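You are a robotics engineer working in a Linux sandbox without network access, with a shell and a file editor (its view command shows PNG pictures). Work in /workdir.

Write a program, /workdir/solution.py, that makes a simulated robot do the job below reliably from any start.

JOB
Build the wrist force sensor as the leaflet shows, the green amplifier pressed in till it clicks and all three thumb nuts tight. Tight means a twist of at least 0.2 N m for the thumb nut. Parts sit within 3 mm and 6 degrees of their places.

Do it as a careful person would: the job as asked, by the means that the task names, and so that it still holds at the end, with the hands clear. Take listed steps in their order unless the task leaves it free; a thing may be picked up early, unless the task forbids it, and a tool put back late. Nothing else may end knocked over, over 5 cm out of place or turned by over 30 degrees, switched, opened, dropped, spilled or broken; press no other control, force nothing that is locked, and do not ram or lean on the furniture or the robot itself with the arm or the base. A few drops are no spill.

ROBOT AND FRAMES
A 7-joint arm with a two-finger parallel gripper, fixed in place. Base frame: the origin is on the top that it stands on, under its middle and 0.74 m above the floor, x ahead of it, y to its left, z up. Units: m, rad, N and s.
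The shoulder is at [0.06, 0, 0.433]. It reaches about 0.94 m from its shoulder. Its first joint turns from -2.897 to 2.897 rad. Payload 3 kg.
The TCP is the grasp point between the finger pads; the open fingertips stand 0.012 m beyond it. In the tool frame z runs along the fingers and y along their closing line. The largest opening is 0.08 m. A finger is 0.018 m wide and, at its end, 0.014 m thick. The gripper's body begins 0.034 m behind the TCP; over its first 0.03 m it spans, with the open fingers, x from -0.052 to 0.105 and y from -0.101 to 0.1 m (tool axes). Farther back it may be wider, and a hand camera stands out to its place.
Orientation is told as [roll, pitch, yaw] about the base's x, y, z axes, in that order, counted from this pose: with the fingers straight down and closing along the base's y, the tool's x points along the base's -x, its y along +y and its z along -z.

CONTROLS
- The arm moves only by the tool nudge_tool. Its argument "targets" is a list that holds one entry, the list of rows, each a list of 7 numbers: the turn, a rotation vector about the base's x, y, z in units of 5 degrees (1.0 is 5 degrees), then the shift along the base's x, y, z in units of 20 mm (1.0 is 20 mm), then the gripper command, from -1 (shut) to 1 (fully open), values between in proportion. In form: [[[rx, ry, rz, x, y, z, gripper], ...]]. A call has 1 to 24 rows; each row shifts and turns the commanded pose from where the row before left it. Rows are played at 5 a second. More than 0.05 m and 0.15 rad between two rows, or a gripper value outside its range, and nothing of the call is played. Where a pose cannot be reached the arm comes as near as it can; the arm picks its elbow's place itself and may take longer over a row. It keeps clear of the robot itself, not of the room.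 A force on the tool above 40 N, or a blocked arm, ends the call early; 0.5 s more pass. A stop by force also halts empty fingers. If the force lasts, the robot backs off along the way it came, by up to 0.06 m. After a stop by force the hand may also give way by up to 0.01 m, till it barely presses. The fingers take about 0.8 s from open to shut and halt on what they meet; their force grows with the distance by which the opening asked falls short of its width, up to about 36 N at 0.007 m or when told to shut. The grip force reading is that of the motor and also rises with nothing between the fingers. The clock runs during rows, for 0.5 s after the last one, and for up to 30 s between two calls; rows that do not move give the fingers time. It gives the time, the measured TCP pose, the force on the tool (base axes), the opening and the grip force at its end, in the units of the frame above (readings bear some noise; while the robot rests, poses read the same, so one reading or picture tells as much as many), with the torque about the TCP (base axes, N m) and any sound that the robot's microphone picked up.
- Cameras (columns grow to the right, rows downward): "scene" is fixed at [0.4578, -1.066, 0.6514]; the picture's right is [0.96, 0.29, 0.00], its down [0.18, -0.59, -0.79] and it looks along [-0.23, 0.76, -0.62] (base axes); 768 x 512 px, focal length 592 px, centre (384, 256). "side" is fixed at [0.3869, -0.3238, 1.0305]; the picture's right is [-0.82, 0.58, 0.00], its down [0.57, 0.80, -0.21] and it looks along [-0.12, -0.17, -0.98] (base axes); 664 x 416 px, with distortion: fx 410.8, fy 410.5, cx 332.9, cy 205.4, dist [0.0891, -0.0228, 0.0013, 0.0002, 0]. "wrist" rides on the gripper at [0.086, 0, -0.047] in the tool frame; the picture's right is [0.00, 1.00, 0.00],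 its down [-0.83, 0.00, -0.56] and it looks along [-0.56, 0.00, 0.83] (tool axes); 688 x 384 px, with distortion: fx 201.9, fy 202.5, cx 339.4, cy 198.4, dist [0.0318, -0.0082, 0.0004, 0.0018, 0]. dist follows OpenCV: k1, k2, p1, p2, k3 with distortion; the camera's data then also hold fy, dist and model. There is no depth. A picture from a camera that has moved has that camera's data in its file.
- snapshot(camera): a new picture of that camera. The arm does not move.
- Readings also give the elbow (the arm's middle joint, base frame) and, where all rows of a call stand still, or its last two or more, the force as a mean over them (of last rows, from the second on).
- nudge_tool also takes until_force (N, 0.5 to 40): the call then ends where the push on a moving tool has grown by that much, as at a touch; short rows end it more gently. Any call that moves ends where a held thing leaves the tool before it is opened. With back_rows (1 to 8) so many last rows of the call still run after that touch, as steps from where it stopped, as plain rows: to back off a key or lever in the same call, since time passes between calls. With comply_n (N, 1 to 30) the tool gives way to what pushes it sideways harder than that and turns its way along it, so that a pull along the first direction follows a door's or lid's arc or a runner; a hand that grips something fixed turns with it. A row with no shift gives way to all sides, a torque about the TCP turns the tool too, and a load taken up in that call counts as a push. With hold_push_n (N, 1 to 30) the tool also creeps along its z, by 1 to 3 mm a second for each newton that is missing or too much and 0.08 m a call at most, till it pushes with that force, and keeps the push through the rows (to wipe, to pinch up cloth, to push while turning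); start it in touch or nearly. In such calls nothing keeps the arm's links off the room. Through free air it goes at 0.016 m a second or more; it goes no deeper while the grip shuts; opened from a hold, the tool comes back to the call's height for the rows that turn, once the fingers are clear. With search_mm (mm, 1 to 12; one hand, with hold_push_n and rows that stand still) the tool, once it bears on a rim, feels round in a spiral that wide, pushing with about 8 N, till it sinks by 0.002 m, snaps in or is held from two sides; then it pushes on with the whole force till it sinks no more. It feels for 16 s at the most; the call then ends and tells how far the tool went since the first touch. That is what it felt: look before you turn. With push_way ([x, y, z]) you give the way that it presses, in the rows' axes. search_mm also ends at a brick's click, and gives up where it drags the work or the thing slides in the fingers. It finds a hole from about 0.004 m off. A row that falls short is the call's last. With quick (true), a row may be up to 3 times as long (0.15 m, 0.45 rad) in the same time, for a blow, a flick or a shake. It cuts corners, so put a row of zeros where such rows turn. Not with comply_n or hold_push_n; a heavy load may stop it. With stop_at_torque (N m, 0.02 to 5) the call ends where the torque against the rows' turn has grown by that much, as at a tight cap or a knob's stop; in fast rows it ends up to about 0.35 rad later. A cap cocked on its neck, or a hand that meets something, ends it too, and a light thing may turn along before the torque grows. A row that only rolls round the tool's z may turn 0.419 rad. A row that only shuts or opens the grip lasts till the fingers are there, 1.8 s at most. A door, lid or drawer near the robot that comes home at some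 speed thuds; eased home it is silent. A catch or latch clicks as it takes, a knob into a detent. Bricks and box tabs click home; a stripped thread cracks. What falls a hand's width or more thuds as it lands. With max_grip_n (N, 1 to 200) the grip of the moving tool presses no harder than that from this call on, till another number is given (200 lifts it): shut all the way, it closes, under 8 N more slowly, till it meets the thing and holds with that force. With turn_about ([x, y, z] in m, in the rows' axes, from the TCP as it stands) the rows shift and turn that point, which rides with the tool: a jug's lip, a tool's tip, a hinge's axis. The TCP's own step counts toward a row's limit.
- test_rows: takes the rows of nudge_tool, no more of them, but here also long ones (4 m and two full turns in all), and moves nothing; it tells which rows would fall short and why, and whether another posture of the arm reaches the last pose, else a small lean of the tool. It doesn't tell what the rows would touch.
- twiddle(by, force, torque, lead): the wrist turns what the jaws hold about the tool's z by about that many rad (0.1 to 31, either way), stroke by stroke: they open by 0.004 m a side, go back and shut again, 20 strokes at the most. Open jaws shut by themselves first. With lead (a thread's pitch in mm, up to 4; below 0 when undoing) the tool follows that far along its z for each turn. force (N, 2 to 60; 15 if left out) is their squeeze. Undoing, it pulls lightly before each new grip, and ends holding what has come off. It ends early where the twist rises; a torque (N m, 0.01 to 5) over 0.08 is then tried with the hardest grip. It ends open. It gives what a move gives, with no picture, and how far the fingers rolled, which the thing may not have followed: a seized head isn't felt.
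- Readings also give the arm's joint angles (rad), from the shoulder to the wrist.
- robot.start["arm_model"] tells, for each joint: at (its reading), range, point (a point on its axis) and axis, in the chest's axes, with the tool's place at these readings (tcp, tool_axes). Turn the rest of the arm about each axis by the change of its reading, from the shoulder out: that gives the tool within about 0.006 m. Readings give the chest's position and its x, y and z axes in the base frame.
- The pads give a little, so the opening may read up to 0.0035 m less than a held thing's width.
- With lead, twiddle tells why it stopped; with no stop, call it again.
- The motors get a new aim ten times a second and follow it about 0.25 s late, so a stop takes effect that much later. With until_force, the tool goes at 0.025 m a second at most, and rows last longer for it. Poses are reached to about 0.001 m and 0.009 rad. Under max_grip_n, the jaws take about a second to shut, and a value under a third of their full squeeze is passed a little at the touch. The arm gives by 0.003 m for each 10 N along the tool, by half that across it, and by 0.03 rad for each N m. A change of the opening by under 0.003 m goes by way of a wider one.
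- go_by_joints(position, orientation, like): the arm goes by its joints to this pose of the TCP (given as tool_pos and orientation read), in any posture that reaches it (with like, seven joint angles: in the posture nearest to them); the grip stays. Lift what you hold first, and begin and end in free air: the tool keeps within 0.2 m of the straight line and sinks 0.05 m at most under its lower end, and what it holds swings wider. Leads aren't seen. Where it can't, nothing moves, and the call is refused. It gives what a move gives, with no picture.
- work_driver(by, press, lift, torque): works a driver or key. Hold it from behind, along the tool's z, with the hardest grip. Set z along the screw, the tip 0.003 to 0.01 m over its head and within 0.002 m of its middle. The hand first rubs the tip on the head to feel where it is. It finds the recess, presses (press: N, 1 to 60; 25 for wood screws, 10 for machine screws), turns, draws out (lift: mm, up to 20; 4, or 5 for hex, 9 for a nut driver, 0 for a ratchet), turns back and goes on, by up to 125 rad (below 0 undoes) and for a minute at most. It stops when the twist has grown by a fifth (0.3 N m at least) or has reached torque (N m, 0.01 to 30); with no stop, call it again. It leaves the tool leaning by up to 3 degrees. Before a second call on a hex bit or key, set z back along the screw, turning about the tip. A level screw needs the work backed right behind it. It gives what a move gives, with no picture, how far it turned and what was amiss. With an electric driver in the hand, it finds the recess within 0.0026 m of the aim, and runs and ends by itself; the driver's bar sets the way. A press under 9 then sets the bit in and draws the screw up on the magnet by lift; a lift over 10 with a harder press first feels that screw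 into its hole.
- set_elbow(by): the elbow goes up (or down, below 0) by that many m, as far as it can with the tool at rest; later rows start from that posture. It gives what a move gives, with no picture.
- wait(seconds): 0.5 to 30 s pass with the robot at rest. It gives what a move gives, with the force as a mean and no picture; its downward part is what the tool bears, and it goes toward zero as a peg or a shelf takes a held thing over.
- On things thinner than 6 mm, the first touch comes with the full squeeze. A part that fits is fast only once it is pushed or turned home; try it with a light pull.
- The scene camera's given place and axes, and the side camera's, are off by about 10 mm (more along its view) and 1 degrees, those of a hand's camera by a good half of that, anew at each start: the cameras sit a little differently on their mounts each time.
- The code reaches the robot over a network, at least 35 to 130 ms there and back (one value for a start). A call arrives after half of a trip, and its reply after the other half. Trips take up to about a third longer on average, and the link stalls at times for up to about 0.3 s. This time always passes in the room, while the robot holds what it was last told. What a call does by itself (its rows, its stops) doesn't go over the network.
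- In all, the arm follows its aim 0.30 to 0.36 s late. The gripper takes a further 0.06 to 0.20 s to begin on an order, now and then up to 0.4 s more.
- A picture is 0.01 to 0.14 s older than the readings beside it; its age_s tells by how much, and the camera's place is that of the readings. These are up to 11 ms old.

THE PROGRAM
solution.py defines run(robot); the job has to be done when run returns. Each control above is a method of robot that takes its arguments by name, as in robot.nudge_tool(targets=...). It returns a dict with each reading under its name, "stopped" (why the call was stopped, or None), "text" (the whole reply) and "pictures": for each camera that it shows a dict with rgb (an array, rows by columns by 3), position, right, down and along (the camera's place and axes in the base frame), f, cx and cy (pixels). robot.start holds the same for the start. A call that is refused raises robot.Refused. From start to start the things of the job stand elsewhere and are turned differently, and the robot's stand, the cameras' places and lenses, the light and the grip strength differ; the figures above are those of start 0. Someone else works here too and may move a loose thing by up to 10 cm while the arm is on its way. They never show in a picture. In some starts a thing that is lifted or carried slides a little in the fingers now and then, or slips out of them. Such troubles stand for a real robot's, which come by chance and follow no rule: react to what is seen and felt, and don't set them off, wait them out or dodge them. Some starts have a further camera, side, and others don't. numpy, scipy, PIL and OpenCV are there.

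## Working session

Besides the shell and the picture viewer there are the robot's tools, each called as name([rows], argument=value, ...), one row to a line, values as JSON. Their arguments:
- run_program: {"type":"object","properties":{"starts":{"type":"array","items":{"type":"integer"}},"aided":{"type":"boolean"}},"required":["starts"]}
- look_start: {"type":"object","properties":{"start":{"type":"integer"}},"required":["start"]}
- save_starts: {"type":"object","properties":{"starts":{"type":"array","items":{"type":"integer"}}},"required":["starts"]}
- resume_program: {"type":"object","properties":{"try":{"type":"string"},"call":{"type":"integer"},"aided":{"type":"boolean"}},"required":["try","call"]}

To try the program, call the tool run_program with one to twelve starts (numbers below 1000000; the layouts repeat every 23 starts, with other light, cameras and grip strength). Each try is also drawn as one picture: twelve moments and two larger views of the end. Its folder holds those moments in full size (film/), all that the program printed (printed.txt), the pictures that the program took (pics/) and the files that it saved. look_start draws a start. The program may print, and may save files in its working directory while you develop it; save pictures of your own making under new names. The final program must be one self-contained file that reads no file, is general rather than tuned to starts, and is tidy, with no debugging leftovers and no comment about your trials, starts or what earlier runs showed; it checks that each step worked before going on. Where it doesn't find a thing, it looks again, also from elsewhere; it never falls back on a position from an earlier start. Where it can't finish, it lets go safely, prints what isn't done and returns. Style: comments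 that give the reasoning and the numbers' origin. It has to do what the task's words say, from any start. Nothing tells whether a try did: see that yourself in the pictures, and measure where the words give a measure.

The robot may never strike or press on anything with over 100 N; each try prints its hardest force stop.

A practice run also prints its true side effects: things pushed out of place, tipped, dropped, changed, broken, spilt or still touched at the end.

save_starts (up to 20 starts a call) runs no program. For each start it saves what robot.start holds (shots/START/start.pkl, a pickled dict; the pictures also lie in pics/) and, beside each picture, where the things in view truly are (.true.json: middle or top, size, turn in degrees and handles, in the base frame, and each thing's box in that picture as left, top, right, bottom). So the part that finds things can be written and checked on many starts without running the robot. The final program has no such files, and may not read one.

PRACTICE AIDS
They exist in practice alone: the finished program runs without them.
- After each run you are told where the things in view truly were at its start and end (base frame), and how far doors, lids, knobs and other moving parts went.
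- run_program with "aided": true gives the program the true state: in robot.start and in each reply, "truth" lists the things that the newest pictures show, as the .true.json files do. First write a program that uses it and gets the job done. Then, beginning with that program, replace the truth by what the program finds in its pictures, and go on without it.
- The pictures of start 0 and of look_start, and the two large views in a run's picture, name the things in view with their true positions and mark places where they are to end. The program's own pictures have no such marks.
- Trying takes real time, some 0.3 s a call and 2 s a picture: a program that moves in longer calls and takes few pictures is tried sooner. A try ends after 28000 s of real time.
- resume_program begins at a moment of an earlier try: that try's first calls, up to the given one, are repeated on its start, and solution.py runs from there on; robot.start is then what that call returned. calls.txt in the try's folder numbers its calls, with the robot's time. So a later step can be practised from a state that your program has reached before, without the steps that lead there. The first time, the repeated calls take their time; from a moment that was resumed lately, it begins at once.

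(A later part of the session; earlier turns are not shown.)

```bash
cd /workdir; cat src/70_build.py
```

```text
# ---------------------------------------------------------------- the work

SURVEY_Z = 0.31                # TCP heights for a wide view, over the leaflet,
CLOSE_Z = HOVER_Z + 10 * MM    # and for a close one, over the studs
TOUCH = 5                      # N; a guarded move ends at this push, well above the 0.5 N of noise
LIGHT, FIRM = 15, 200          # N of grip: enough for the small parts, and all there is
TIGHT = 0.2                    # N m, as the task asks; the wrist reads it to about 0.03
STROKE = 4.0                   # rad; the last joint has 5.7
ATTEMPTS = 12                  # for each part; standing a fallen one up takes up to three


def hand_yaws(seat, held):
    """The hand's yaws that suit a part's seat and leave the fingers room between the studs."""
    if seat.kind is RING:   # the inner finger goes down between a stud and a cell
        return seat.yaw + np.add.outer(THIRDS, (-28 * DEG, 28 * DEG)).ravel() + np.copysign(90 * DEG, held.middle[1])
    if seat.kind is PLATE:
        return seat.yaw + THIRDS - held.moved(np.zeros(3), FINGERS_DOWN).yaw
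    if seat.kind is NUT:    # any will do, but these leave the last joint a long first stroke
        return polar(seat.xy)[1] + np.array([2.2, 1.6])
    return seat.yaw + np.array([0, np.pi])


def sits(part, seat):
    """Whether a located part is in its seat. One that is caught on the way in is 4 mm too high at least."""
    near = apart(part.xy, seat.xy) < (6 if seat.kind is NUT else 3) * MM
    return near and part.tilt < 20 * DEG and part.middle[2] < seat.middle[2] + 2.5 * MM


class Builder:
    def __init__(self, robot):
        self.robot = robot
        self.arm = Arm(robot)
        self.mount = np.zeros(6)
        self.bench = None
        self.held = None   # the part in the fingers, in the tool's frame

    # ------------------------------------------------------------ getting about and looking

    def travel(self, p, axes, joints):
        """Goes high enough that the fingertips, or a held part, 33 mm under the TCP, pass over all on the way."""
        ceiling = self.bench.ceiling(self.arm.aim, p) if self.bench else 0
        z = max(TRAVEL_Z, ceiling + (0.045 if self.held else 0.02))
        return joints is not None and self.arm.travel(p, axes, joints, z)

    def look(self):
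        """A picture from the hand. It may be older than the pose given with it, so the arm rests first."""
        arm = self.arm
        arm.call("wait", seconds=0.5)
        picture = self.robot.snapshot(camera="wrist")["pictures"]["wrist"]
        return View(picture, self.mount, arm.at + arm.axes @ (11 * MM, 0, TIP + 2 * MM))

    def look_round(self, xy, z):
        """Four views, a quarter turn apart, each from a little to one side. Those near a wall are left out."""
        views = []
        xy = SHOULDER + min(polar(xy)[0], 0.7) * heading(polar(xy)[1])   # the upright hand reaches 0.8 m
        turns = np.array([-90, 0, 90, 180]) * DEG
        asides = [0.08] * 4 if z == SURVEY_Z else [0.04, -0.04] * 2
        for turn, aside in zip(turns if self.arm.joints[6] > -0.8 else turns[::-1], asides):
            yaw = polar(xy)[1] + turn
            place, axes = gate(point(xy + aside * heading(yaw + 90 * DEG), z)), attitude(yaw)
            if self.bench:
                hand = hand_points(0.08) @ axes.T + place
                if self.bench.clutter_at(hand).max() > 0.12:
                    continue
                place[2] += max(0, self.bench.lift_needed(hand, 10 * MM))
            if self.travel(place, axes, self.arm.kinematics.posture([place], axes)):
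                views.append(self.look())
        return views

    def flange_places(self):
        """Where the flange may be: by the fixed cameras, or else by the hand's, from where the arm began."""
        def likeliest(views):
            guesses = sorted((guess for view in views for guess in flange_guesses(view)), key=lambda guess: -guess[0])
            return [xy for score, xy in guesses if score > 1][:2]   # of 1.4 at best; other dark things get less

        yield from likeliest(View(picture) for name, picture in self.robot.start["pictures"].items() if name != "wrist")
        yield from likeliest(self.look_round(self.arm.kinematics.tcp[:2], SURVEY_Z))

    def survey(self):
        """Measures the flange and the hand's camera, lists the parts, and maps what else stands about."""
        self.arm.rise(SURVEY_Z)
        for guess in self.flange_places():
            self.arm.kinematics.open_side = polar(guess)[1]
            try:
                views = self.look_round(guess, SURVEY_Z)
                centre = calibrate(views, guess)[0]
                views += self.look_round(centre, CLOSE_Z)
                centre, yaw, self.mount = calibrate(views, centre)
            except Trouble:
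                continue
            self.bench = Bench(centre, yaw)
            for view in views:
                self.bench.notice(view)
            for view in views:   # glare on the bench may pass for metal in one view
                self.bench.forget_gone(view)
            self.bench.map_clutter(views)
            P('RES flange', np.round(centre * 1000, 2), np.degrees(yaw), np.round(self.mount * 1000, 1))  #DEV
            P('RES parts', len(self.bench.parts), [(p.kind.name[-4:], np.round(p.xy * 1000).tolist()) for p in self.bench.parts])  #DEV
            return
        raise Trouble("the flange is not to be found")

    def seek(self, kind, near=None):
        """Tries to list one more part of this kind, however it lies: close by first, then all over the kit."""
        bench = self.bench
        if near is not None and apart(near, bench.centre) < RIM_R:   # what went wrong may have shifted the sensor
            self.follow_flange()
        reach, angle = polar(bench.centre)
        places = [] if near is None else [(near, True), (near, False)]
        places += [(SHOULDER + reach * heading(angle + aside / reach), False) for aside in (0, 0.18, -0.18)]
        for xy, close in places:
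            part = None
            for last in (False, False, True):
                aloft = kind in LARGE or apart(xy, bench.centre) < 0.1   # it may lie on top of the studs
                views = self.look_round(xy, CLOSE_Z + 0.04 * aloft if close else SURVEY_Z)
                for view in views:
                    bench.forget_gone(view)
                if len(views) > 1:   # else there is no room to look closer, and the last sight has to do
                    part = locate(views, kind, xy, 0.2 if close else 0.33, bench)
                if part is None:
                    break
                if last or close and apart(part.xy, xy) < 0.05:
                    bench.parts.append(part)
                    truth_of(self, part)  #DEV
                    return
                xy, close = part.xy, True

    def look_at_sensor(self):
        """A view down on the sensor, from 45 mm past it so that the fingers are out of the way."""
        arm = self.arm
        arm.move(point(self.bench.centre + 0.045 * heading(yaw_and_lean(arm.aim_axes)[0]), arm.aim[2]))
        return self.look()

    def follow_flange(self):
        """The flange stands loose, so it is measured anew, from all sides, whenever its place is in doubt."""
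        bench = self.bench
        views = self.look_round(bench.centre, TRAVEL_Z)
        if len(views) > 1:
            rough = bench.rough_centre(views)
            if apart(rough, bench.centre) > 0.02:
                views += self.look_round(rough, TRAVEL_Z)
            bench.centre, bench.yaw = bench.better_place(views) or (bench.centre, bench.yaw)

    # ------------------------------------------------------------ taking, carrying and putting down

    def choose(self, kind, yaw):
        """The next part of this kind and its grasp. One that has fallen comes first, as it may be in the way."""
        bench = self.bench
        if not any(part.kind is kind for part in bench.parts):
            self.seek(kind)
        if not any(part.kind is kind for part in bench.parts):
            raise Trouble(f"the {kind.name} is not to be found")
        for part in sorted(bench.parts, key=lambda part: (part.stands, apart(part.xy, bench.centre))):
            grasp = plan_grasp(bench, self.arm, part, yaw) if part.kind is kind else None
            if grasp:
                return part, grasp
        raise Trouble(f"the hand cannot get at the {kind.name}")

    def approach(self, part, grasp):
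        """Comes over the part and measures it. Gives the part and its grasp, or None if that has failed."""
        arm, bench, kind = self.arm, self.bench, part.kind
        for _ in range(3):
            P('RES plan', kind.name, np.round(part.middle * 1000, 1), round(part.tilt / DEG), np.degrees([grasp.yaw, grasp.lean]).round(), round(grasp.opening, 4), round(grasp.cost, 2), grasp.joints.round(1))  #DEV
            arm.open(grasp.opening)
            if not self.travel(grasp.hover, grasp.axes, grasp.joints):
                bench.failed.append(grasp)
                return None
            if not part.stands:   # it has just been located, from all sides
                return part, grasp
            view = self.look()
            bench.notice(view)
            listed = [other for other in bench.parts if other.kind is kind and apart(other.xy, part.xy) < 0.02]
            bench.parts = [other for other in bench.parts if other not in listed]
            seen = measure(view, listed[0]) if listed else None
            if seen is None:
                if bench.short_of(kind):
                    self.seek(kind, part.xy)
                return None
            bench.parts.append(seen)
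            part, last, grasp = seen, grasp, plan_grasp(bench, arm, seen, grasp.yaw)
            if grasp is None:
                return None
            if np.linalg.norm(grasp.hover - last.hover) < 15 * MM and abs(wrap(grasp.yaw - last.yaw)) < 50 * DEG:
                return part, grasp
        return None

    def take(self, part, grasp):
        """Goes down round the part and grips it. Tells whether the fingers have met something of its width."""
        arm, kind = self.arm, part.kind
        self.bench.parts.remove(part)
        arm.open(grasp.opening)
        if arm.move(grasp.hover, grasp.axes) and arm.move(grasp.tcp, step=0.005, until_force=TOUCH):
            arm.grip(FIRM if kind in LARGE else LIGHT)
            P('RES grip', kind.name, round(arm.width * 1000, 1), round(grasp.width * 1000, 1), arm.reading['finger_force'])  #DEV
            if abs(arm.width + 0.7 * MM - grasp.width) < 2.8 * MM:   # the pads give a little
                arm.holding = arm.width
                held = part.moved(-arm.axes.T @ arm.at, arm.axes.T)
                middle = held.middle * (1, 0, 1)   # the fingers have drawn it between them
                middle[1] = np.copysign(RING_WALL, held.middle[1]) if kind is RING else 0
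                self.held = Part(kind, middle, held.axes)
                return True
            arm.open(grasp.opening)
        self.bench.failed.append(grasp)
        arm.move(grasp.hover, grasp.axes)
        self.seek(kind, part.xy)
        return False

    def let_go(self):
        arm = self.arm
        self.held = None
        arm.open(arm.width + 7 * MM)
        arm.move(point(arm.aim, max(arm.aim[2] + 0.03, TRAVEL_Z)), step=0.015)

    def lift(self):
        """Draws the held part clear along the fingers, the way they came, and brings the arm into its plain posture."""
        arm, kinematics, kind = self.arm, self.arm.kinematics, self.held.kind
        clear = arm.aim + arm.aim_axes[:, 2] / arm.aim_axes[2, 2] * (RING.height + margin_for(kind))
        limit = TOUCH * (1 + (kind in LARGE))   # the plate weighs 2 N; 6 N at a stud would tip the sensor
        # A mere rub ends a pull too. What ends four of them is held fast, and is not to be forced.
        if all(not arm.move(clear, step=0.005, until_force=limit) and arm.reading["stopped"] for _ in range(4)):
            raise Dropped
        plain = kinematics.unrolled(arm.joints) if rolled(arm.joints) else None
        if plain is not None:
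            poses = [kinematics.forward(joints)[:2] for joints in np.linspace(arm.joints, plain, 12)]
            points = np.array([p + load_points(arm, self.held) @ axes.T for p, axes in poses])
            arm.rise(min(TRAVEL_Z, arm.aim[2] + self.bench.lift_needed(points, margin_for(kind) + 6 * MM).max()))
        arm.unroll()

    def carry(self, goals):
        """Takes the held part to above the first of these poses that it can: by a low way, or else a high one."""
        arm = self.arm
        for tcp, axes in goals:
            way = low_way(self.bench, arm, self.held, tcp, axes)
            P('RES way', way and (len(way), [round(p[2] * 1000) for p, _ in way]))  #DEV
            if way:
                if arm.move(*way[0], step=0.015) and arm.follow(way, step=0.026):
                    return tcp, axes
                break
        for tcp, axes in goals:
            above = point(tcp, TRAVEL_Z)
            P('RES high way')  #DEV
            if self.travel(above, axes, arm.kinematics.posture((above, tcp), axes)):
                return tcp, axes
        raise Trouble(f"the arm finds no way with the {self.held.kind.name}")

    def put_down(self):
        """Sets the held part down on a free spot, as nearly upright as the hand can lean. Gives it as it is put."""
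        arm = self.arm
        self.lift()
        places = islice(resting_places(self.bench, arm, self.held), 6)
        tcp, axes = self.carry([(place.tcp, place.axes) for place in places])
        P('RES put down', np.round(tcp * 1000), np.degrees(yaw_and_lean(axes)).round())  #DEV
        arm.move(tcp - 4 * MM * UP, step=0.004, until_force=TOUCH)
        part = self.held.moved(arm.at, arm.axes)
        self.let_go()
        return part

    # ------------------------------------------------------------ fitting

    def insert(self, seat):
        """Carries the held part to its seat and sets it in. Tells whether it has gone in."""
        arm, kind = self.arm, seat.kind

        def goals():
            yaws = sorted(hand_yaws(seat, self.held), key=lambda yaw: abs(wrap(yaw - yaw_and_lean(arm.aim_axes)[0])))
            return [(seat.middle - attitude(yaw) @ self.held.middle, attitude(yaw)) for yaw in yaws]

        self.lift()
        tcp, axes = self.carry(goals())
        if kind is PLATE:   # held by its round boss, it may have turned in the fingers
            self.held = plate_in_hand(self.look(), self.held, arm.at, arm.axes)
            tcp, axes = goals()[0]
            arm.move(point(tcp, arm.aim[2]), axes)
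        entry = tcp + (kind.entry - kind.seat + 5 * MM) * UP
        if arm.move(entry, step=0.005, until_force=TOUCH):
            arm.settle(entry)
            arm.move(point(arm.aim, tcp[2] - 3 * MM), step=0.002, until_force=TOUCH)
        P('RES down', kind.name, np.round((arm.at - tcp) * 1000, 2), arm.force, arm.snapped)  #DEV
        if not arm.snapped if kind is AMPLIFIER else arm.at[2] > tcp[2] + 1.4 * MM:
            arm.grip(FIRM)
            arm.pause(hold_push_n=20 if kind is AMPLIFIER else 10, search_mm=4)
            P('RES search', kind.name, np.round((arm.at - tcp) * 1000, 2), arm.force, arm.snapped)  #DEV
        if kind is AMPLIFIER:
            return arm.snapped
        # A part may have slid down the fingers by over 3 mm; one that is caught on a rim is 6 mm short.
        return -3 * MM < arm.at[2] - tcp[2] < 4.5 * MM and (kind is not NUT or self.start_thread())

    def stroke(self):
        """Turns the nut as far as the last joint lets it. Gives that angle, or None if the nut has come to a stop."""
        arm = self.arm
        angle = np.clip(arm.kinematics.high[6] - 0.6 - arm.joints[6], 0.1, STROKE)
        return angle if arm.roll(angle, 0.4, stop_at_torque=0.08) else None

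    def start_thread(self):
        """Gives the nut its first turn. Tells whether the thread has caught it, which a light pull shows."""
        arm = self.arm
        arm.grip(LIGHT)
        self.stroke()
        start, z = arm.aim, arm.at[2]
        # The joints stick by 1 mm, which is 3 N, so the pull goes on till the nut holds or has clearly risen.
        for rise in np.arange(1.5, 7) * MM:
            arm.move(point(start, z + rise), step=0.001, still=3)
            caught = arm.force[2] < -2.5
            P('RES pull', round(rise * 1000, 1), round((arm.at[2] - z) * 1000, 1), arm.force)  #DEV
            if caught or arm.at[2] > z + 2.5 * MM:
                break
        arm.move(start)
        return caught

    def grip_nut(self, force):
        self.arm.grip(force)
        if self.arm.width < NUT.width - 4 * MM:
            raise Dropped

    def regrip(self, p, force):
        """Opens, turns the hand back, and takes the nut again with the TCP at p."""
        arm = self.arm
        arm.open(NUT.width + 5 * MM)
        arm.roll(arm.kinematics.low[6] + 0.9 - arm.joints[6], 0.4)
        arm.move(p, attitude(yaw_and_lean(arm.aim_axes)[0]))
        self.grip_nut(force)

    def run_down(self):
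        """Runs the held nut down its stud, stroke by stroke. Tells whether it has come to a stop."""
        arm = self.arm
        axis, z = arm.at[:2], arm.at[2]
        lowest = NUT_HOME + NUT.height / 2 + self.held.middle[2]
        for _ in range(20):   # it is 6.5 turns from the stud's tip to the bush
            self.regrip(point(axis, max(z, lowest)), LIGHT)
            angle = self.stroke()
            if angle is None:
                return True
            z -= angle / (2 * np.pi) * PITCH * MM
            axis = (axis + arm.at[:2]) / 2   # while they grip, the fingers are drawn to the nut's axis
        return False

    def is_home(self, seat):
        """Feels the nut's top with the shut fingers. If it is down, so is everything under it."""
        arm = self.arm
        top = point(seat.xy, NUT_HOME + NUT.height + TIP)
        arm.open(0)
        arm.move(top + 10 * MM * UP, step=0.005, until_force=TOUCH)
        arm.move(top - 3 * MM * UP, step=0.002, until_force=TOUCH)
        height = arm.at[2] - top[2]
        P('RES nut top', round(height * 1000, 2), arm.force)  #DEV
        arm.rise(TRAVEL_Z)
        return abs(height) < 2 * MM

    def attempt(self, kind, number):
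        """One go at a step. Tells whether the part is in the sensor; if not, it is on the list again."""
        arm, bench, seat = self.arm, self.bench, self.bench.seat(kind, number)
        seated = [part for part in bench.parts if part.kind is kind and sits(part, seat)]
        if seated and kind is not NUT and (kind is not AMPLIFIER or arm.snapped):
            bench.parts.remove(seated[0])
            bench.fitted.append((kind, number))
            return True
        found = self.approach(*self.choose(kind, hand_yaws(seat, None)[0] if kind is NUT else seat.yaw))
        if not found or not self.take(*found):
            return False
        part, grasp = found
        on_stud = kind is NUT and part in seated
        if not part.stands and not on_stud:   # it has to be stood up first
            self.seek(kind, self.put_down().xy)
            return False
        if part.stands and grasp.lean != 0:   # it has to be taken again, where the hand can be upright
            part = self.put_down()
            bench.parts.append(standing(kind, part.xy, part.yaw))
            return False
        if not (self.start_thread() if on_stud else self.insert(seat)):
            part = self.put_down()
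            self.follow_flange()
            self.seek(kind, part.xy)
            return False
        snug = kind is NUT and self.run_down()
        self.let_go()
        snug = snug and self.is_home(seat)
        view = self.look_at_sensor()
        P('RES shows', seat.kind.name, round(Evidence([view], seat.kind, []).likeness(seat), 2))  #DEV
        if not (snug if kind is NUT else Evidence([view], kind, []).likeness(seat) > 0):
            self.seek(kind, seat.xy)
            return False
        bench.fitted.append((kind, number))
        if bench.better_place([view]):
            self.follow_flange()
        return True

    def install(self, kind, number):
        for _ in range(ATTEMPTS):
            try:
                if self.attempt(kind, number):
                    P('RES fitted', kind.name, number, self.arm.reading['time'])  #DEV
                    return
            except Dropped:
                P('RES DROPPED', kind.name, np.round(self.arm.at * 1000), self.arm.reading['time'])  #DEV
                self.let_go()
                self.seek(kind, self.arm.at[:2])
        raise Trouble(f"the {kind.name} would not go in")

    # ------------------------------------------------------------ tightening

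    def twist(self, torque):
        """Turns the gripped nut slowly, by two of its twelve flats. Tells whether it has resisted with this torque."""
        arm = self.arm
        if arm.joints[6] > arm.kinematics.high[6] - 1.7:
            self.regrip(arm.at, FIRM)
        # The stop counts from the torque at the start, and a grip that is not square on the flats has one.
        arm.roll(1.1, 0.05, stop_at_torque=max(torque - arm.reading["torque"][2], 0.05))
        P('RES twist', torque, bool(arm.reading["stopped"]), arm.reading["torque"][2], np.degrees(arm.reading["orientation"][2]).round(), nut_yaws(self))  #DEV
        return "torque" in (arm.reading["stopped"] or "") or arm.reading["torque"][2] > torque

    def tighten(self, number):
        """Tightens a nut that is on its stud. Tells whether it has withstood the twist asked from the first.

        Then it is turned on for a margin. A weak grip slips before that, having driven the nut as far as it can.
        """
        arm, seat = self.arm, self.bench.seat(NUT, number)
        tcp, axes = point(seat.xy, NUT_HOME + NUT.grip + TIP), attitude(hand_yaws(seat, None)[0])
        above, twists = point(tcp, TRAVEL_Z), None
        arm.open(NUT.width + 10 * MM)
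        if (self.travel(above, axes, arm.kinematics.posture((above, tcp), axes))
                and arm.move(tcp, step=0.005, until_force=TOUCH)):
            with suppress(Dropped):
                self.grip_nut(FIRM)
                twists = next((count for count in range(12) if self.twist(TIGHT + 0.03)), None)
                if not self.twist(TIGHT + 0.15):
                    self.twist(TIGHT + 0.15)
        self.let_go()
        if twists is None or self.bench.better_place([self.look_at_sensor()]):
            self.follow_flange()
        P('RES tightened', number, twists, arm.reading['time'], nut_yaws(self))  #DEV
        return twists == 0

    def tighten_all(self):
        """Goes round the nuts till all are found tight.

        The plate rocks on the cells, so each nut eases the one before it, by up to half of that one's
        twist at first and by much less in each further lap. Hence there are three laps at least.
        """
        for lap in range(6):
            if all([self.tighten(number) for number in range(3)]) and lap >= 2:
                return
        raise Trouble("the thumb nuts have not shown the twist asked")

    def leave(self):
        """Puts down whatever is still held, and takes the hand clear."""
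        arm = self.arm
        with suppress(Trouble, Dropped):
            if self.held:
                self.put_down()
        with suppress(Dropped):
            if arm.holding:   # there is no better place for it than right here
                arm.move(point(arm.aim, 0), step=0.005, until_force=TOUCH)
        if self.held:
            self.let_go()
        arm.withdraw(0.2)


def run(robot):
    robot = _Rec(robot)  #DEV
    builder = Builder(robot)
    builder = dev_builder(robot)  #DEV
    try:
        builder.survey()
        for step in STEPS:
            builder.install(*step)
        builder.tighten_all()
    except Trouble as trouble:
        left = STEPS[len(builder.bench.fitted) if builder.bench else 0:]
        print(f"Not done, as {trouble}:", *(f"{kind.name} {number + 1}," for kind, number in left), "tightening.")
    builder.leave()
    twist_check(builder)  #DEV
```

```bash
cd /workdir; cat src/30_view.py src/35_fit.py src/40_find.py
```

```text
# ---------------------------------------------------------------- pictures

class View:
    """A picture and its camera. The mount is that camera's error: a shift and a rotation vector."""

    def __init__(self, picture, mount=(0.0,) * 6, fingertip=None):
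        self.fingertip = fingertip
        self.rgb = np.asarray(picture["rgb"])[..., :3].astype(np.float32)
        self.given_place = np.array(picture["position"], float)
        axes = np.transpose([picture["right"], picture["down"], picture["along"]])
        self.given_axes = Rotation.from_matrix(axes).as_matrix()
        self.focal = np.array([picture["f"], picture.get("fy", picture["f"])])
        self.middle = np.array([picture["cx"], picture["cy"]])
        self.distortion = np.array(picture.get("dist", [0.0] * 5), float)
        self.set_mount(mount)
        # The root evens out the grain and the contrast of edges between dark and bright things.
        self.even = cv2.GaussianBlur(np.sqrt(self.rgb * 255), (0, 0), 0.6)
        red, green, blue = cv2.split(np.log(cv2.GaussianBlur(self.rgb, (0, 0), 0.9) + 4))
        # Ratios of the channels do not change with light and shade. Counted from the bench's own
        # colour, the commonest mild green, they do not change with the camera's cast either.
        colour = np.dstack([green - (red + blue) / 2, red - blue, (red + green + blue) / 3])
        mild = colour[(abs(colour[..., 0] - 0.19) < 0.08) & (colour[..., 1] > -0.2)]
        colour -= np.median(mild, axis=0) if len(mild) > 100 else (0.17, 0.1, 4.5)
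        self.green, self.warm, self.bright = cv2.split(colour)
        self.bench = (abs(self.green) < 0.075) & (self.warm > -0.14) & (self.warm < 0.2)

    @property
    def finger_row(self):
        """The hand's camera sees the hand itself from this row down."""
        return self.project(self.fingertip)[1]

    def set_mount(self, mount):
        self.place = self.given_place + self.given_axes @ mount[:3]
        self.axes = self.given_axes @ Rotation.from_rotvec(mount[3:]).as_matrix()

    def project(self, points):
        """Pixels of these points; those behind the camera or far to its side land off the picture."""
        local = (points - self.place) @ self.axes
        x, y = np.moveaxis(local[..., :2] / np.maximum(local[..., 2:], 1e-4), -1, 0).clip(-2.3, 2.3)
        k1, k2, p1, p2, _ = self.distortion
        square = np.minimum(x * x + y * y, 5)
        gain = 1 + k1 * square + k2 * square ** 2
        return np.stack([x * gain + 2 * p1 * x * y + p2 * (square + 2 * x * x),
                         y * gain + 2 * p2 * x * y + p1 * (square + 2 * y * y)], -1) * self.focal + self.middle

    def ground(self, pixel, z):
        """Where the ray through a pixel meets the level z, or None."""
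        plain = (np.array([[pixel]], float) - self.middle) / self.focal
        ray = self.axes @ np.r_[cv2.undistortPoints(plain, np.eye(3), self.distortion).ravel(), 1]
        return (self.place + ray * (z - self.place[2]) / ray[2])[:2] if ray[2] < -0.2 else None

    def inside(self, pixels):
        return np.all((pixels > 2) & (pixels < np.array(self.rgb.shape[1::-1]) - 3), axis=-1)

    def sample(self, layer, points):
        """A layer's values at these points, zero outside the picture."""
        return read_pixels(layer, self.project(points))


def read_pixels(layer, pixels):
    grid = pixels.reshape(-1, pixels.shape[-2], 2).astype(np.float32)
    values = cv2.remap(layer.astype(np.float32, copy=False), grid, None, cv2.INTER_LINEAR)
    return values.reshape(pixels.shape[:-1] + layer.shape[2:])


def level_grid(centre, half, cell, z):
    steps = np.arange(-half, half + cell / 2, cell)
    x, y = np.meshgrid(steps + centre[0], steps + centre[1])
    return np.dstack([x, y, np.full_like(x, z)])


def flange_guesses(view, centre=SHOULDER, half=0.76):
    """The likeliest places of the flange: a dark, colourless disc with a pale middle on the bench."""
    cell = 4 * MM
    grid = level_grid(centre, half, cell, DISC_Z)

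    def mean(layer, inner, outer):
        radius = np.linalg.norm(level_grid((0, 0), np.ceil(outer / cell) * cell, cell, 0), axis=2)
        kernel = (radius >= inner) & (radius <= outer)
        return cv2.filter2D(view.sample(layer, grid), -1, kernel / kernel.sum())

    grey = (view.green < -0.07) & (abs(view.warm) < 0.35)
    pale_middle = mean(view.bright, 0.009, 0.016) - mean(view.bright, 0.02, 0.028)
    dark = mean(view.bright, 0.078, 0.1) - mean(view.bright, 0.02, 0.05)
    score = (np.minimum(mean(grey, 0, 0.06), mean(view.bench, 0.078, 0.1))
             + 0.5 * pale_middle.clip(-0.5, 0.5) + 0.5 * dark.clip(-0.5, 0.3))
    guesses = []
    while len(guesses) < 3 and score.max() > 0.55:
        best = grid.reshape(-1, 3)[score.argmax()]
        guesses.append((float(score.max()), best[:2]))
        score[np.linalg.norm(grid - best, axis=2) < 0.09] = 0
    return guesses


# An outline is a table of points on level edges: x, y, z, the outward direction, and the kind of edge.
ANY, BRIGHT_OUTSIDE, DARK_OUTSIDE, LINE = 0, 1, -1, 2


def circle(centre, radius, z, kind=ANY, angles=np.arange(0, 360, 10) * DEG):
    return np.column_stack(np.broadcast_arrays(centre[0] + radius * np.cos(angles),
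                                               centre[1] + radius * np.sin(angles), z, angles, kind))


def far_arc(view, centre, radius, z, kind=ANY):
    """The side of a top edge that is seen against the background."""
    away = np.arctan2(centre[1] - view.given_place[1], centre[0] - view.given_place[0])
    return circle(centre, radius, z, kind, away + np.linspace(-100, 100, 26) * DEG)


def square(centre, half, z, yaw, kind=ANY):
    sides = np.repeat(yaw + np.arange(4) * 90 * DEG, 7)
    along = np.tile(np.linspace(-0.7, 0.7, 7), 4) * half
    outline = circle(centre, half, z, kind, sides)
    outline[:, :2] += (along * heading(sides + 90 * DEG)).T
    return outline


def flange_outline(view, centre, yaw):
    return np.concatenate([square(centre, SOCKET_HALF, SOCKET_Z, yaw, LINE),
                           far_arc(view, centre, DISC_R, DISC_Z, BRIGHT_OUTSIDE), far_arc(view, centre, RIM_R, RIM_Z)])


def find_edges(view, outline, reach):
    """Looks reach pixels to either side of each point. Gives the edge's pixels, normals, and which count."""
    pixels = view.project(outline[:, :3])
    along = view.project(outline[:, :3] + np.c_[heading(outline[:, 3] + 90 * DEG).T, 0 * outline[:, 3]] * 1e-4)
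    along = (along - pixels) / np.maximum(np.linalg.norm(along - pixels, axis=1), 1e-9)[:, None]
    normals = along[:, ::-1] * (-1, 1)
    steps = np.arange(-reach - 2, reach + 2.1, 0.5)
    lines = pixels[:, None] + steps[:, None] * normals[:, None]
    profile = np.mean([read_pixels(view.even, lines + k * along[:, None]) for k in (-1, 0, 1)], axis=0)
    rise = profile[:, 5:-1] - profile[:, 1:-5]
    ridge = (2 * profile[:, 3:-3] - profile[:, :-6] - profile[:, 6:]).mean(2)
    kind = outline[:, 4:]
    score = np.select([kind == ANY, kind == LINE], [np.sqrt((rise ** 2).mean(2)), ridge], kind * rise.mean(2))
    best = score.argmax(1).clip(1, score.shape[1] - 2)
    before, peak, after = (score[np.arange(len(best)), best + k] for k in (-1, 0, 1))
    offset = steps[3:-3][best] + 0.25 * (before - after) / np.minimum(before - 2 * peak + after, -1e-6)
    good = (peak > 5) & (peak >= np.maximum(before, after)) & view.inside(pixels)   # the grain is about 2
    return pixels + offset[:, None] * normals, normals, good


def fit(views, shape, guess, spread, reaches):
    """Fits shape(values, view), an outline, to the edges in the views, searching ever more narrowly.

    spread is how far each value may be off its guess. Gives the values, and the share of the
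    outline that lies on an edge.
    """
    values, spread = np.array(guess, float), np.array(spread, float)
    for reach in reaches:
        edges = [find_edges(view, shape(values, view), reach) for view in views]

        def misses(trial):
            outlines = (shape(trial, view)[:, :3] for view in views)
            return np.concatenate([((view.project(outline) - pixels) * normals).sum(1)[good]
                                   for view, outline, (pixels, normals, good) in zip(views, outlines, edges)]
                                  + [0.2 * (trial - guess) / spread])

        values = least_squares(misses, values, loss="cauchy", f_scale=reach / 6, x_scale=spread, max_nfev=10).x
    on_edge = (abs(misses(values)[:-len(values)]) < 0.8).sum()
    return values, on_edge / max(1, sum(view.inside(edge[0]).sum() for view, edge in zip(views, edges)))


def calibrate(views, guess):
    """Measures the flange and the error of the hand camera's mount together, from views all round.

    Gives the flange's centre, the direction of the stud that the socket faces, and the mount.
    """
    spots = [flange_guesses(view, guess, 0.14) for view in views]
    sights = [(view, view.project(point(spot[0][1], DISC_Z))) for view, spot in zip(views, spots) if spot]
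    if len(sights) < 3:
        raise Trouble("the flange is not to be seen")
    spread = np.r_[[6 * MM] * 3, [DEG] * 3, 0.1, 0.1]   # the mount's error as the robot's data give it

    def rough(values):
        for view in views:
            view.set_mount(values[:6])
        return np.concatenate([view.project(point(values[6:], DISC_Z)) - pixel for view, pixel in sights]
                              + [2 * values[:6] / spread[:6]])

    def paleness(centre, yaw):
        """The socket's frame repeats every 90 degrees, the pockets and studs every 120: one yaw suits them all."""
        pockets = [circle(centre + POCKET_CIRCLE * heading(yaw + turn + 60 * DEG), 7 * MM, DISC_Z - 3 * MM)
                   for turn in THIRDS]
        studs = [circle(centre + STUD_CIRCLE * heading(yaw + turn), STUD_R / 2, STUD_Z) for turn in THIRDS]
        outlines = square(centre, SOCKET_HALF, SOCKET_Z, yaw), np.concatenate(pockets), np.concatenate(studs)
        return sum(view.sample(view.bright, outline[:, :3]).mean() for view in views for outline in outlines)

    def shape(values, view):
        view.set_mount(values[:6])
        return flange_outline(view, values[6:8], values[8])

    start = least_squares(rough, np.r_[np.zeros(6), guess], loss="cauchy", f_scale=3, x_scale=spread).x
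    yaw = max(np.arange(0, 360, 3) * DEG, key=lambda yaw: paleness(start[6:], yaw))
    values, share = fit(views, shape, np.r_[start, yaw], np.r_[spread, 1], (5, 3, 2, 2))
    if share < 0.5:
        raise Trouble("the flange is not to be seen")
    # The edges leave a quarter turn open. Only now are the views exact enough to settle that safely.
    centre = values[6:8]
    return centre, max(values[8] + np.arange(4) * 90 * DEG, key=lambda yaw: paleness(centre, yaw)), values[:6]


# ---------------------------------------------------------------- finding the parts

def silhouette(view, xy, *rings):
    """The picture's outline of a round thing, given as (radius, z) rings."""
    edges = np.concatenate([circle(xy, *ring)[::2, :3] for ring in rings])
    return cv2.convexHull(view.project(edges).astype(np.float32))


def top_face(kind, xy):
    """Points on a part's top that show its colour."""
    return circle(xy, {RING: RING_WALL, PLATE: 28 * MM}.get(kind, 0.7 * kind.radius), kind.height)[:, :3]


def centroid(polygon):
    moments = cv2.moments(polygon)
    return np.array([moments["m10"], moments["m01"]]) / max(moments["m00"], 1e-9)


def colour_masks(view):
    """The pixels of each colour of part. The limits lie midway between that colour and the bench's."""
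    black = (view.bright < -1.0) & (view.green < 0.05) | (view.bright < -0.5) & (view.green < -0.06)
    return {"green": (view.green > 0.17) & (view.warm < 0.1),
            "metal": (view.green < -0.07) & ((view.bright > -0.5) | (view.warm > 0.3)),
            "yellow": (view.warm > 0.6) & (view.green > -0.15),
            "blue": view.warm < -0.5,
            "black": black & (abs(view.warm) < 0.25)}


def match_blob(view, mask, blob, kind):
    """The part of this kind whose silhouette the blob is, or None."""
    rings = [(kind.radius, 0), (kind.radius, kind.height)]
    if kind is CELL:   # its foot is lost in the shade, and its pin stands out
        rings = [(kind.radius, 7 * MM), rings[1], (2.5 * MM, PIN_Z)]
    pixel = centroid(blob)
    xy = seen = view.ground(pixel, kind.height / 2)
    for _ in range(2):   # perspective shifts a large silhouette's centroid off its middle
        if xy is None or polar(xy)[0] > 0.9:
            return None
        shape = silhouette(view, xy, *rings)
        back = view.ground(centroid(shape), kind.height / 2)
        xy = None if back is None else xy + seen - back
    common = cv2.intersectConvexConvex(shape, blob)[0]
    if xy is None or common < 0.65 * (cv2.contourArea(shape) + cv2.contourArea(blob) - common):
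        return None
    rim = shape[:, 0] - pixel
    size = np.linalg.norm(rim, axis=1, keepdims=True)
    top = top_face(kind, xy)
    # Pictures on the leaflet have the same colours, but no bench round them.
    if read_pixels(view.bench, pixel + rim * (1.2 + 3 / size)).mean() < 0.55 or view.sample(mask, top).mean() < 0.8:
        return None
    if kind in (CAP, BUSH):   # both are yellow, but only a bush has a dark hole on top
        hole = view.sample(view.bright, circle(xy, 2 * MM, kind.height)[:, :3]).min()
        if (hole < np.median(view.sample(view.bright, top)) - 0.45) != (kind is BUSH):
            return None
    return Part(kind, point(xy, kind.height / 2), np.eye(3), size.min() / kind.radius)


def find_parts(view, hidden):
    """The loose parts that stand wholly in view, outside the hidden pixels."""
    parts = []
    border = cv2.dilate(hidden.astype(np.uint8), np.ones((3, 3)))
    for colour, mask in colour_masks(view).items():
        kinds = [kind for kind in KINDS if kind.colour == colour]
        mask = cv2.morphologyEx((mask & ~hidden).astype(np.uint8), cv2.MORPH_CLOSE, np.ones((3, 3)))
        for contour in cv2.findContours(mask, cv2.RETR_LIST, cv2.CHAIN_APPROX_NONE)[0]:
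            whole = view.inside(contour[:, 0]).all() and not border[contour[:, 0, 1], contour[:, 0, 0]].any()
            if whole and cv2.contourArea(contour, oriented=True) < -8:
                corners = contour + np.array([[-0.4, 0], [0.4, 0], [0, -0.4], [0, 0.4]])   # pixels have a width
                blob = cv2.convexHull(corners.reshape(-1, 2).astype(np.float32))
                parts += filter(None, (match_blob(view, mask.astype(np.float32), blob, kind) for kind in kinds))
    return parts


def outline_of(kind, view, xy, yaw, swell, foot=0.0):
    """The edges that show well in any light. Blur makes a thing look larger or smaller by the swell."""
    top = foot + kind.height
    if kind is AMPLIFIER:   # its top, and the chip on it
        return np.concatenate([square(xy, 9.9 * MM + swell, top, yaw), square(xy, 4.6 * MM, top, yaw, BRIGHT_OUTSIDE)])
    if kind is CELL:
        return circle(xy, kind.radius + swell, top)
    outline = [far_arc(view, xy, kind.radius + swell, top)]
    if kind is BUSH:
        outline.append(circle(xy, BORE_R, top, BRIGHT_OUTSIDE)[::2])
    if kind is RING:
        inner = far_arc(view, xy, 2 * RING_WALL - kind.radius - swell, top)
        outline.append(circle(xy, 2 * RING_WALL - kind.radius - swell, top, ANY, inner[:, 3] + np.pi))
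    if kind is PLATE:
        outline += [circle(xy + STUD_CIRCLE * heading(yaw + turn), BORE_R, top, BRIGHT_OUTSIDE)[::3] for turn in THIRDS]
        outline.append(circle(xy, 3.7 * MM, foot + BOSS_Z, BRIGHT_OUTSIDE)[::3])
    return np.concatenate(outline)


def measure(view, part):
    """The standing part as its edges in a close view place it, or None if it is not there."""
    kind, xy = part.kind, part.xy

    def suits(yaw):
        if kind is AMPLIFIER:   # a square reaches farthest at its corners
            corners = circle(xy, 11.5 * MM, kind.height, ANY, yaw + np.arange(45, 360, 90) * DEG)
            return view.sample(view.green, corners[:, :3]).sum()
        holes = [circle(xy + STUD_CIRCLE * heading(yaw + turn), 3 * MM, kind.height) for turn in THIRDS]
        return -view.sample(view.bright, np.concatenate(holes)[:, :3]).sum()

    yaw = max(np.arange(0, 120, 2) * DEG, key=suits) if kind in (AMPLIFIER, PLATE) else 0.0
    values, share = fit([view], lambda v, view: outline_of(kind, view, v[:2], v[2], v[3]),
                        [*xy, yaw, 0], [5 * MM, 5 * MM, 0.3, 0.3 * MM], (5, 3, 2))
    return standing(kind, values[:2], values[2]) if share > 0.55 else None


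def plate_in_hand(view, held, tcp, axes):
    """The held plate, given in the tool's frame, with the turn about its own axis that this view shows."""
    def outline(values, view):
        turned = Part(PLATE, held.middle, held.axes @ spun(values[3]))
        plate = turned.moved(np.r_[values[0], 0, values[1]], Rotation.from_euler("y", values[2]).as_matrix())
        plate, top = plate.moved(tcp, axes), PLATE.height / 2
        front = bearing((0, 0), plate.axes.T @ (view.place - plate.middle))
        edges = [circle((0, 0), PLATE.radius, top, ANY, front + side * np.linspace(25, 100, 14) * DEG) for side in (1, -1)]
        edges += [circle(STUD_CIRCLE * heading(turn), BORE_R, top, BRIGHT_OUTSIDE)[::2] for turn in shown]
        edges = np.concatenate(edges + [circle((0, 0), 3.7 * MM, BOSS_Z - top, BRIGHT_OUTSIDE)[::3]])
        return np.c_[plate.middle + edges[:, :3] @ plate.axes.T, edges[:, 3] + plate.yaw, edges[:, 4]]

    shown = [turn for turn in THIRDS if held.axes[0, :2] @ heading(turn) > -0.2]   # the holes on the camera's side
    values, share = fit([view], outline, np.zeros(4), [2 * MM, 2 * MM, 3 * DEG, 6 * DEG], (12, 6, 3, 2))
    P('RES in hand', np.round(values[:2] * 1000, 1), np.round(values[2:] / DEG, 1), round(share, 2))  #DEV
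    return Part(PLATE, held.middle, held.axes @ spun(values[3])) if share > 0.5 else held
```

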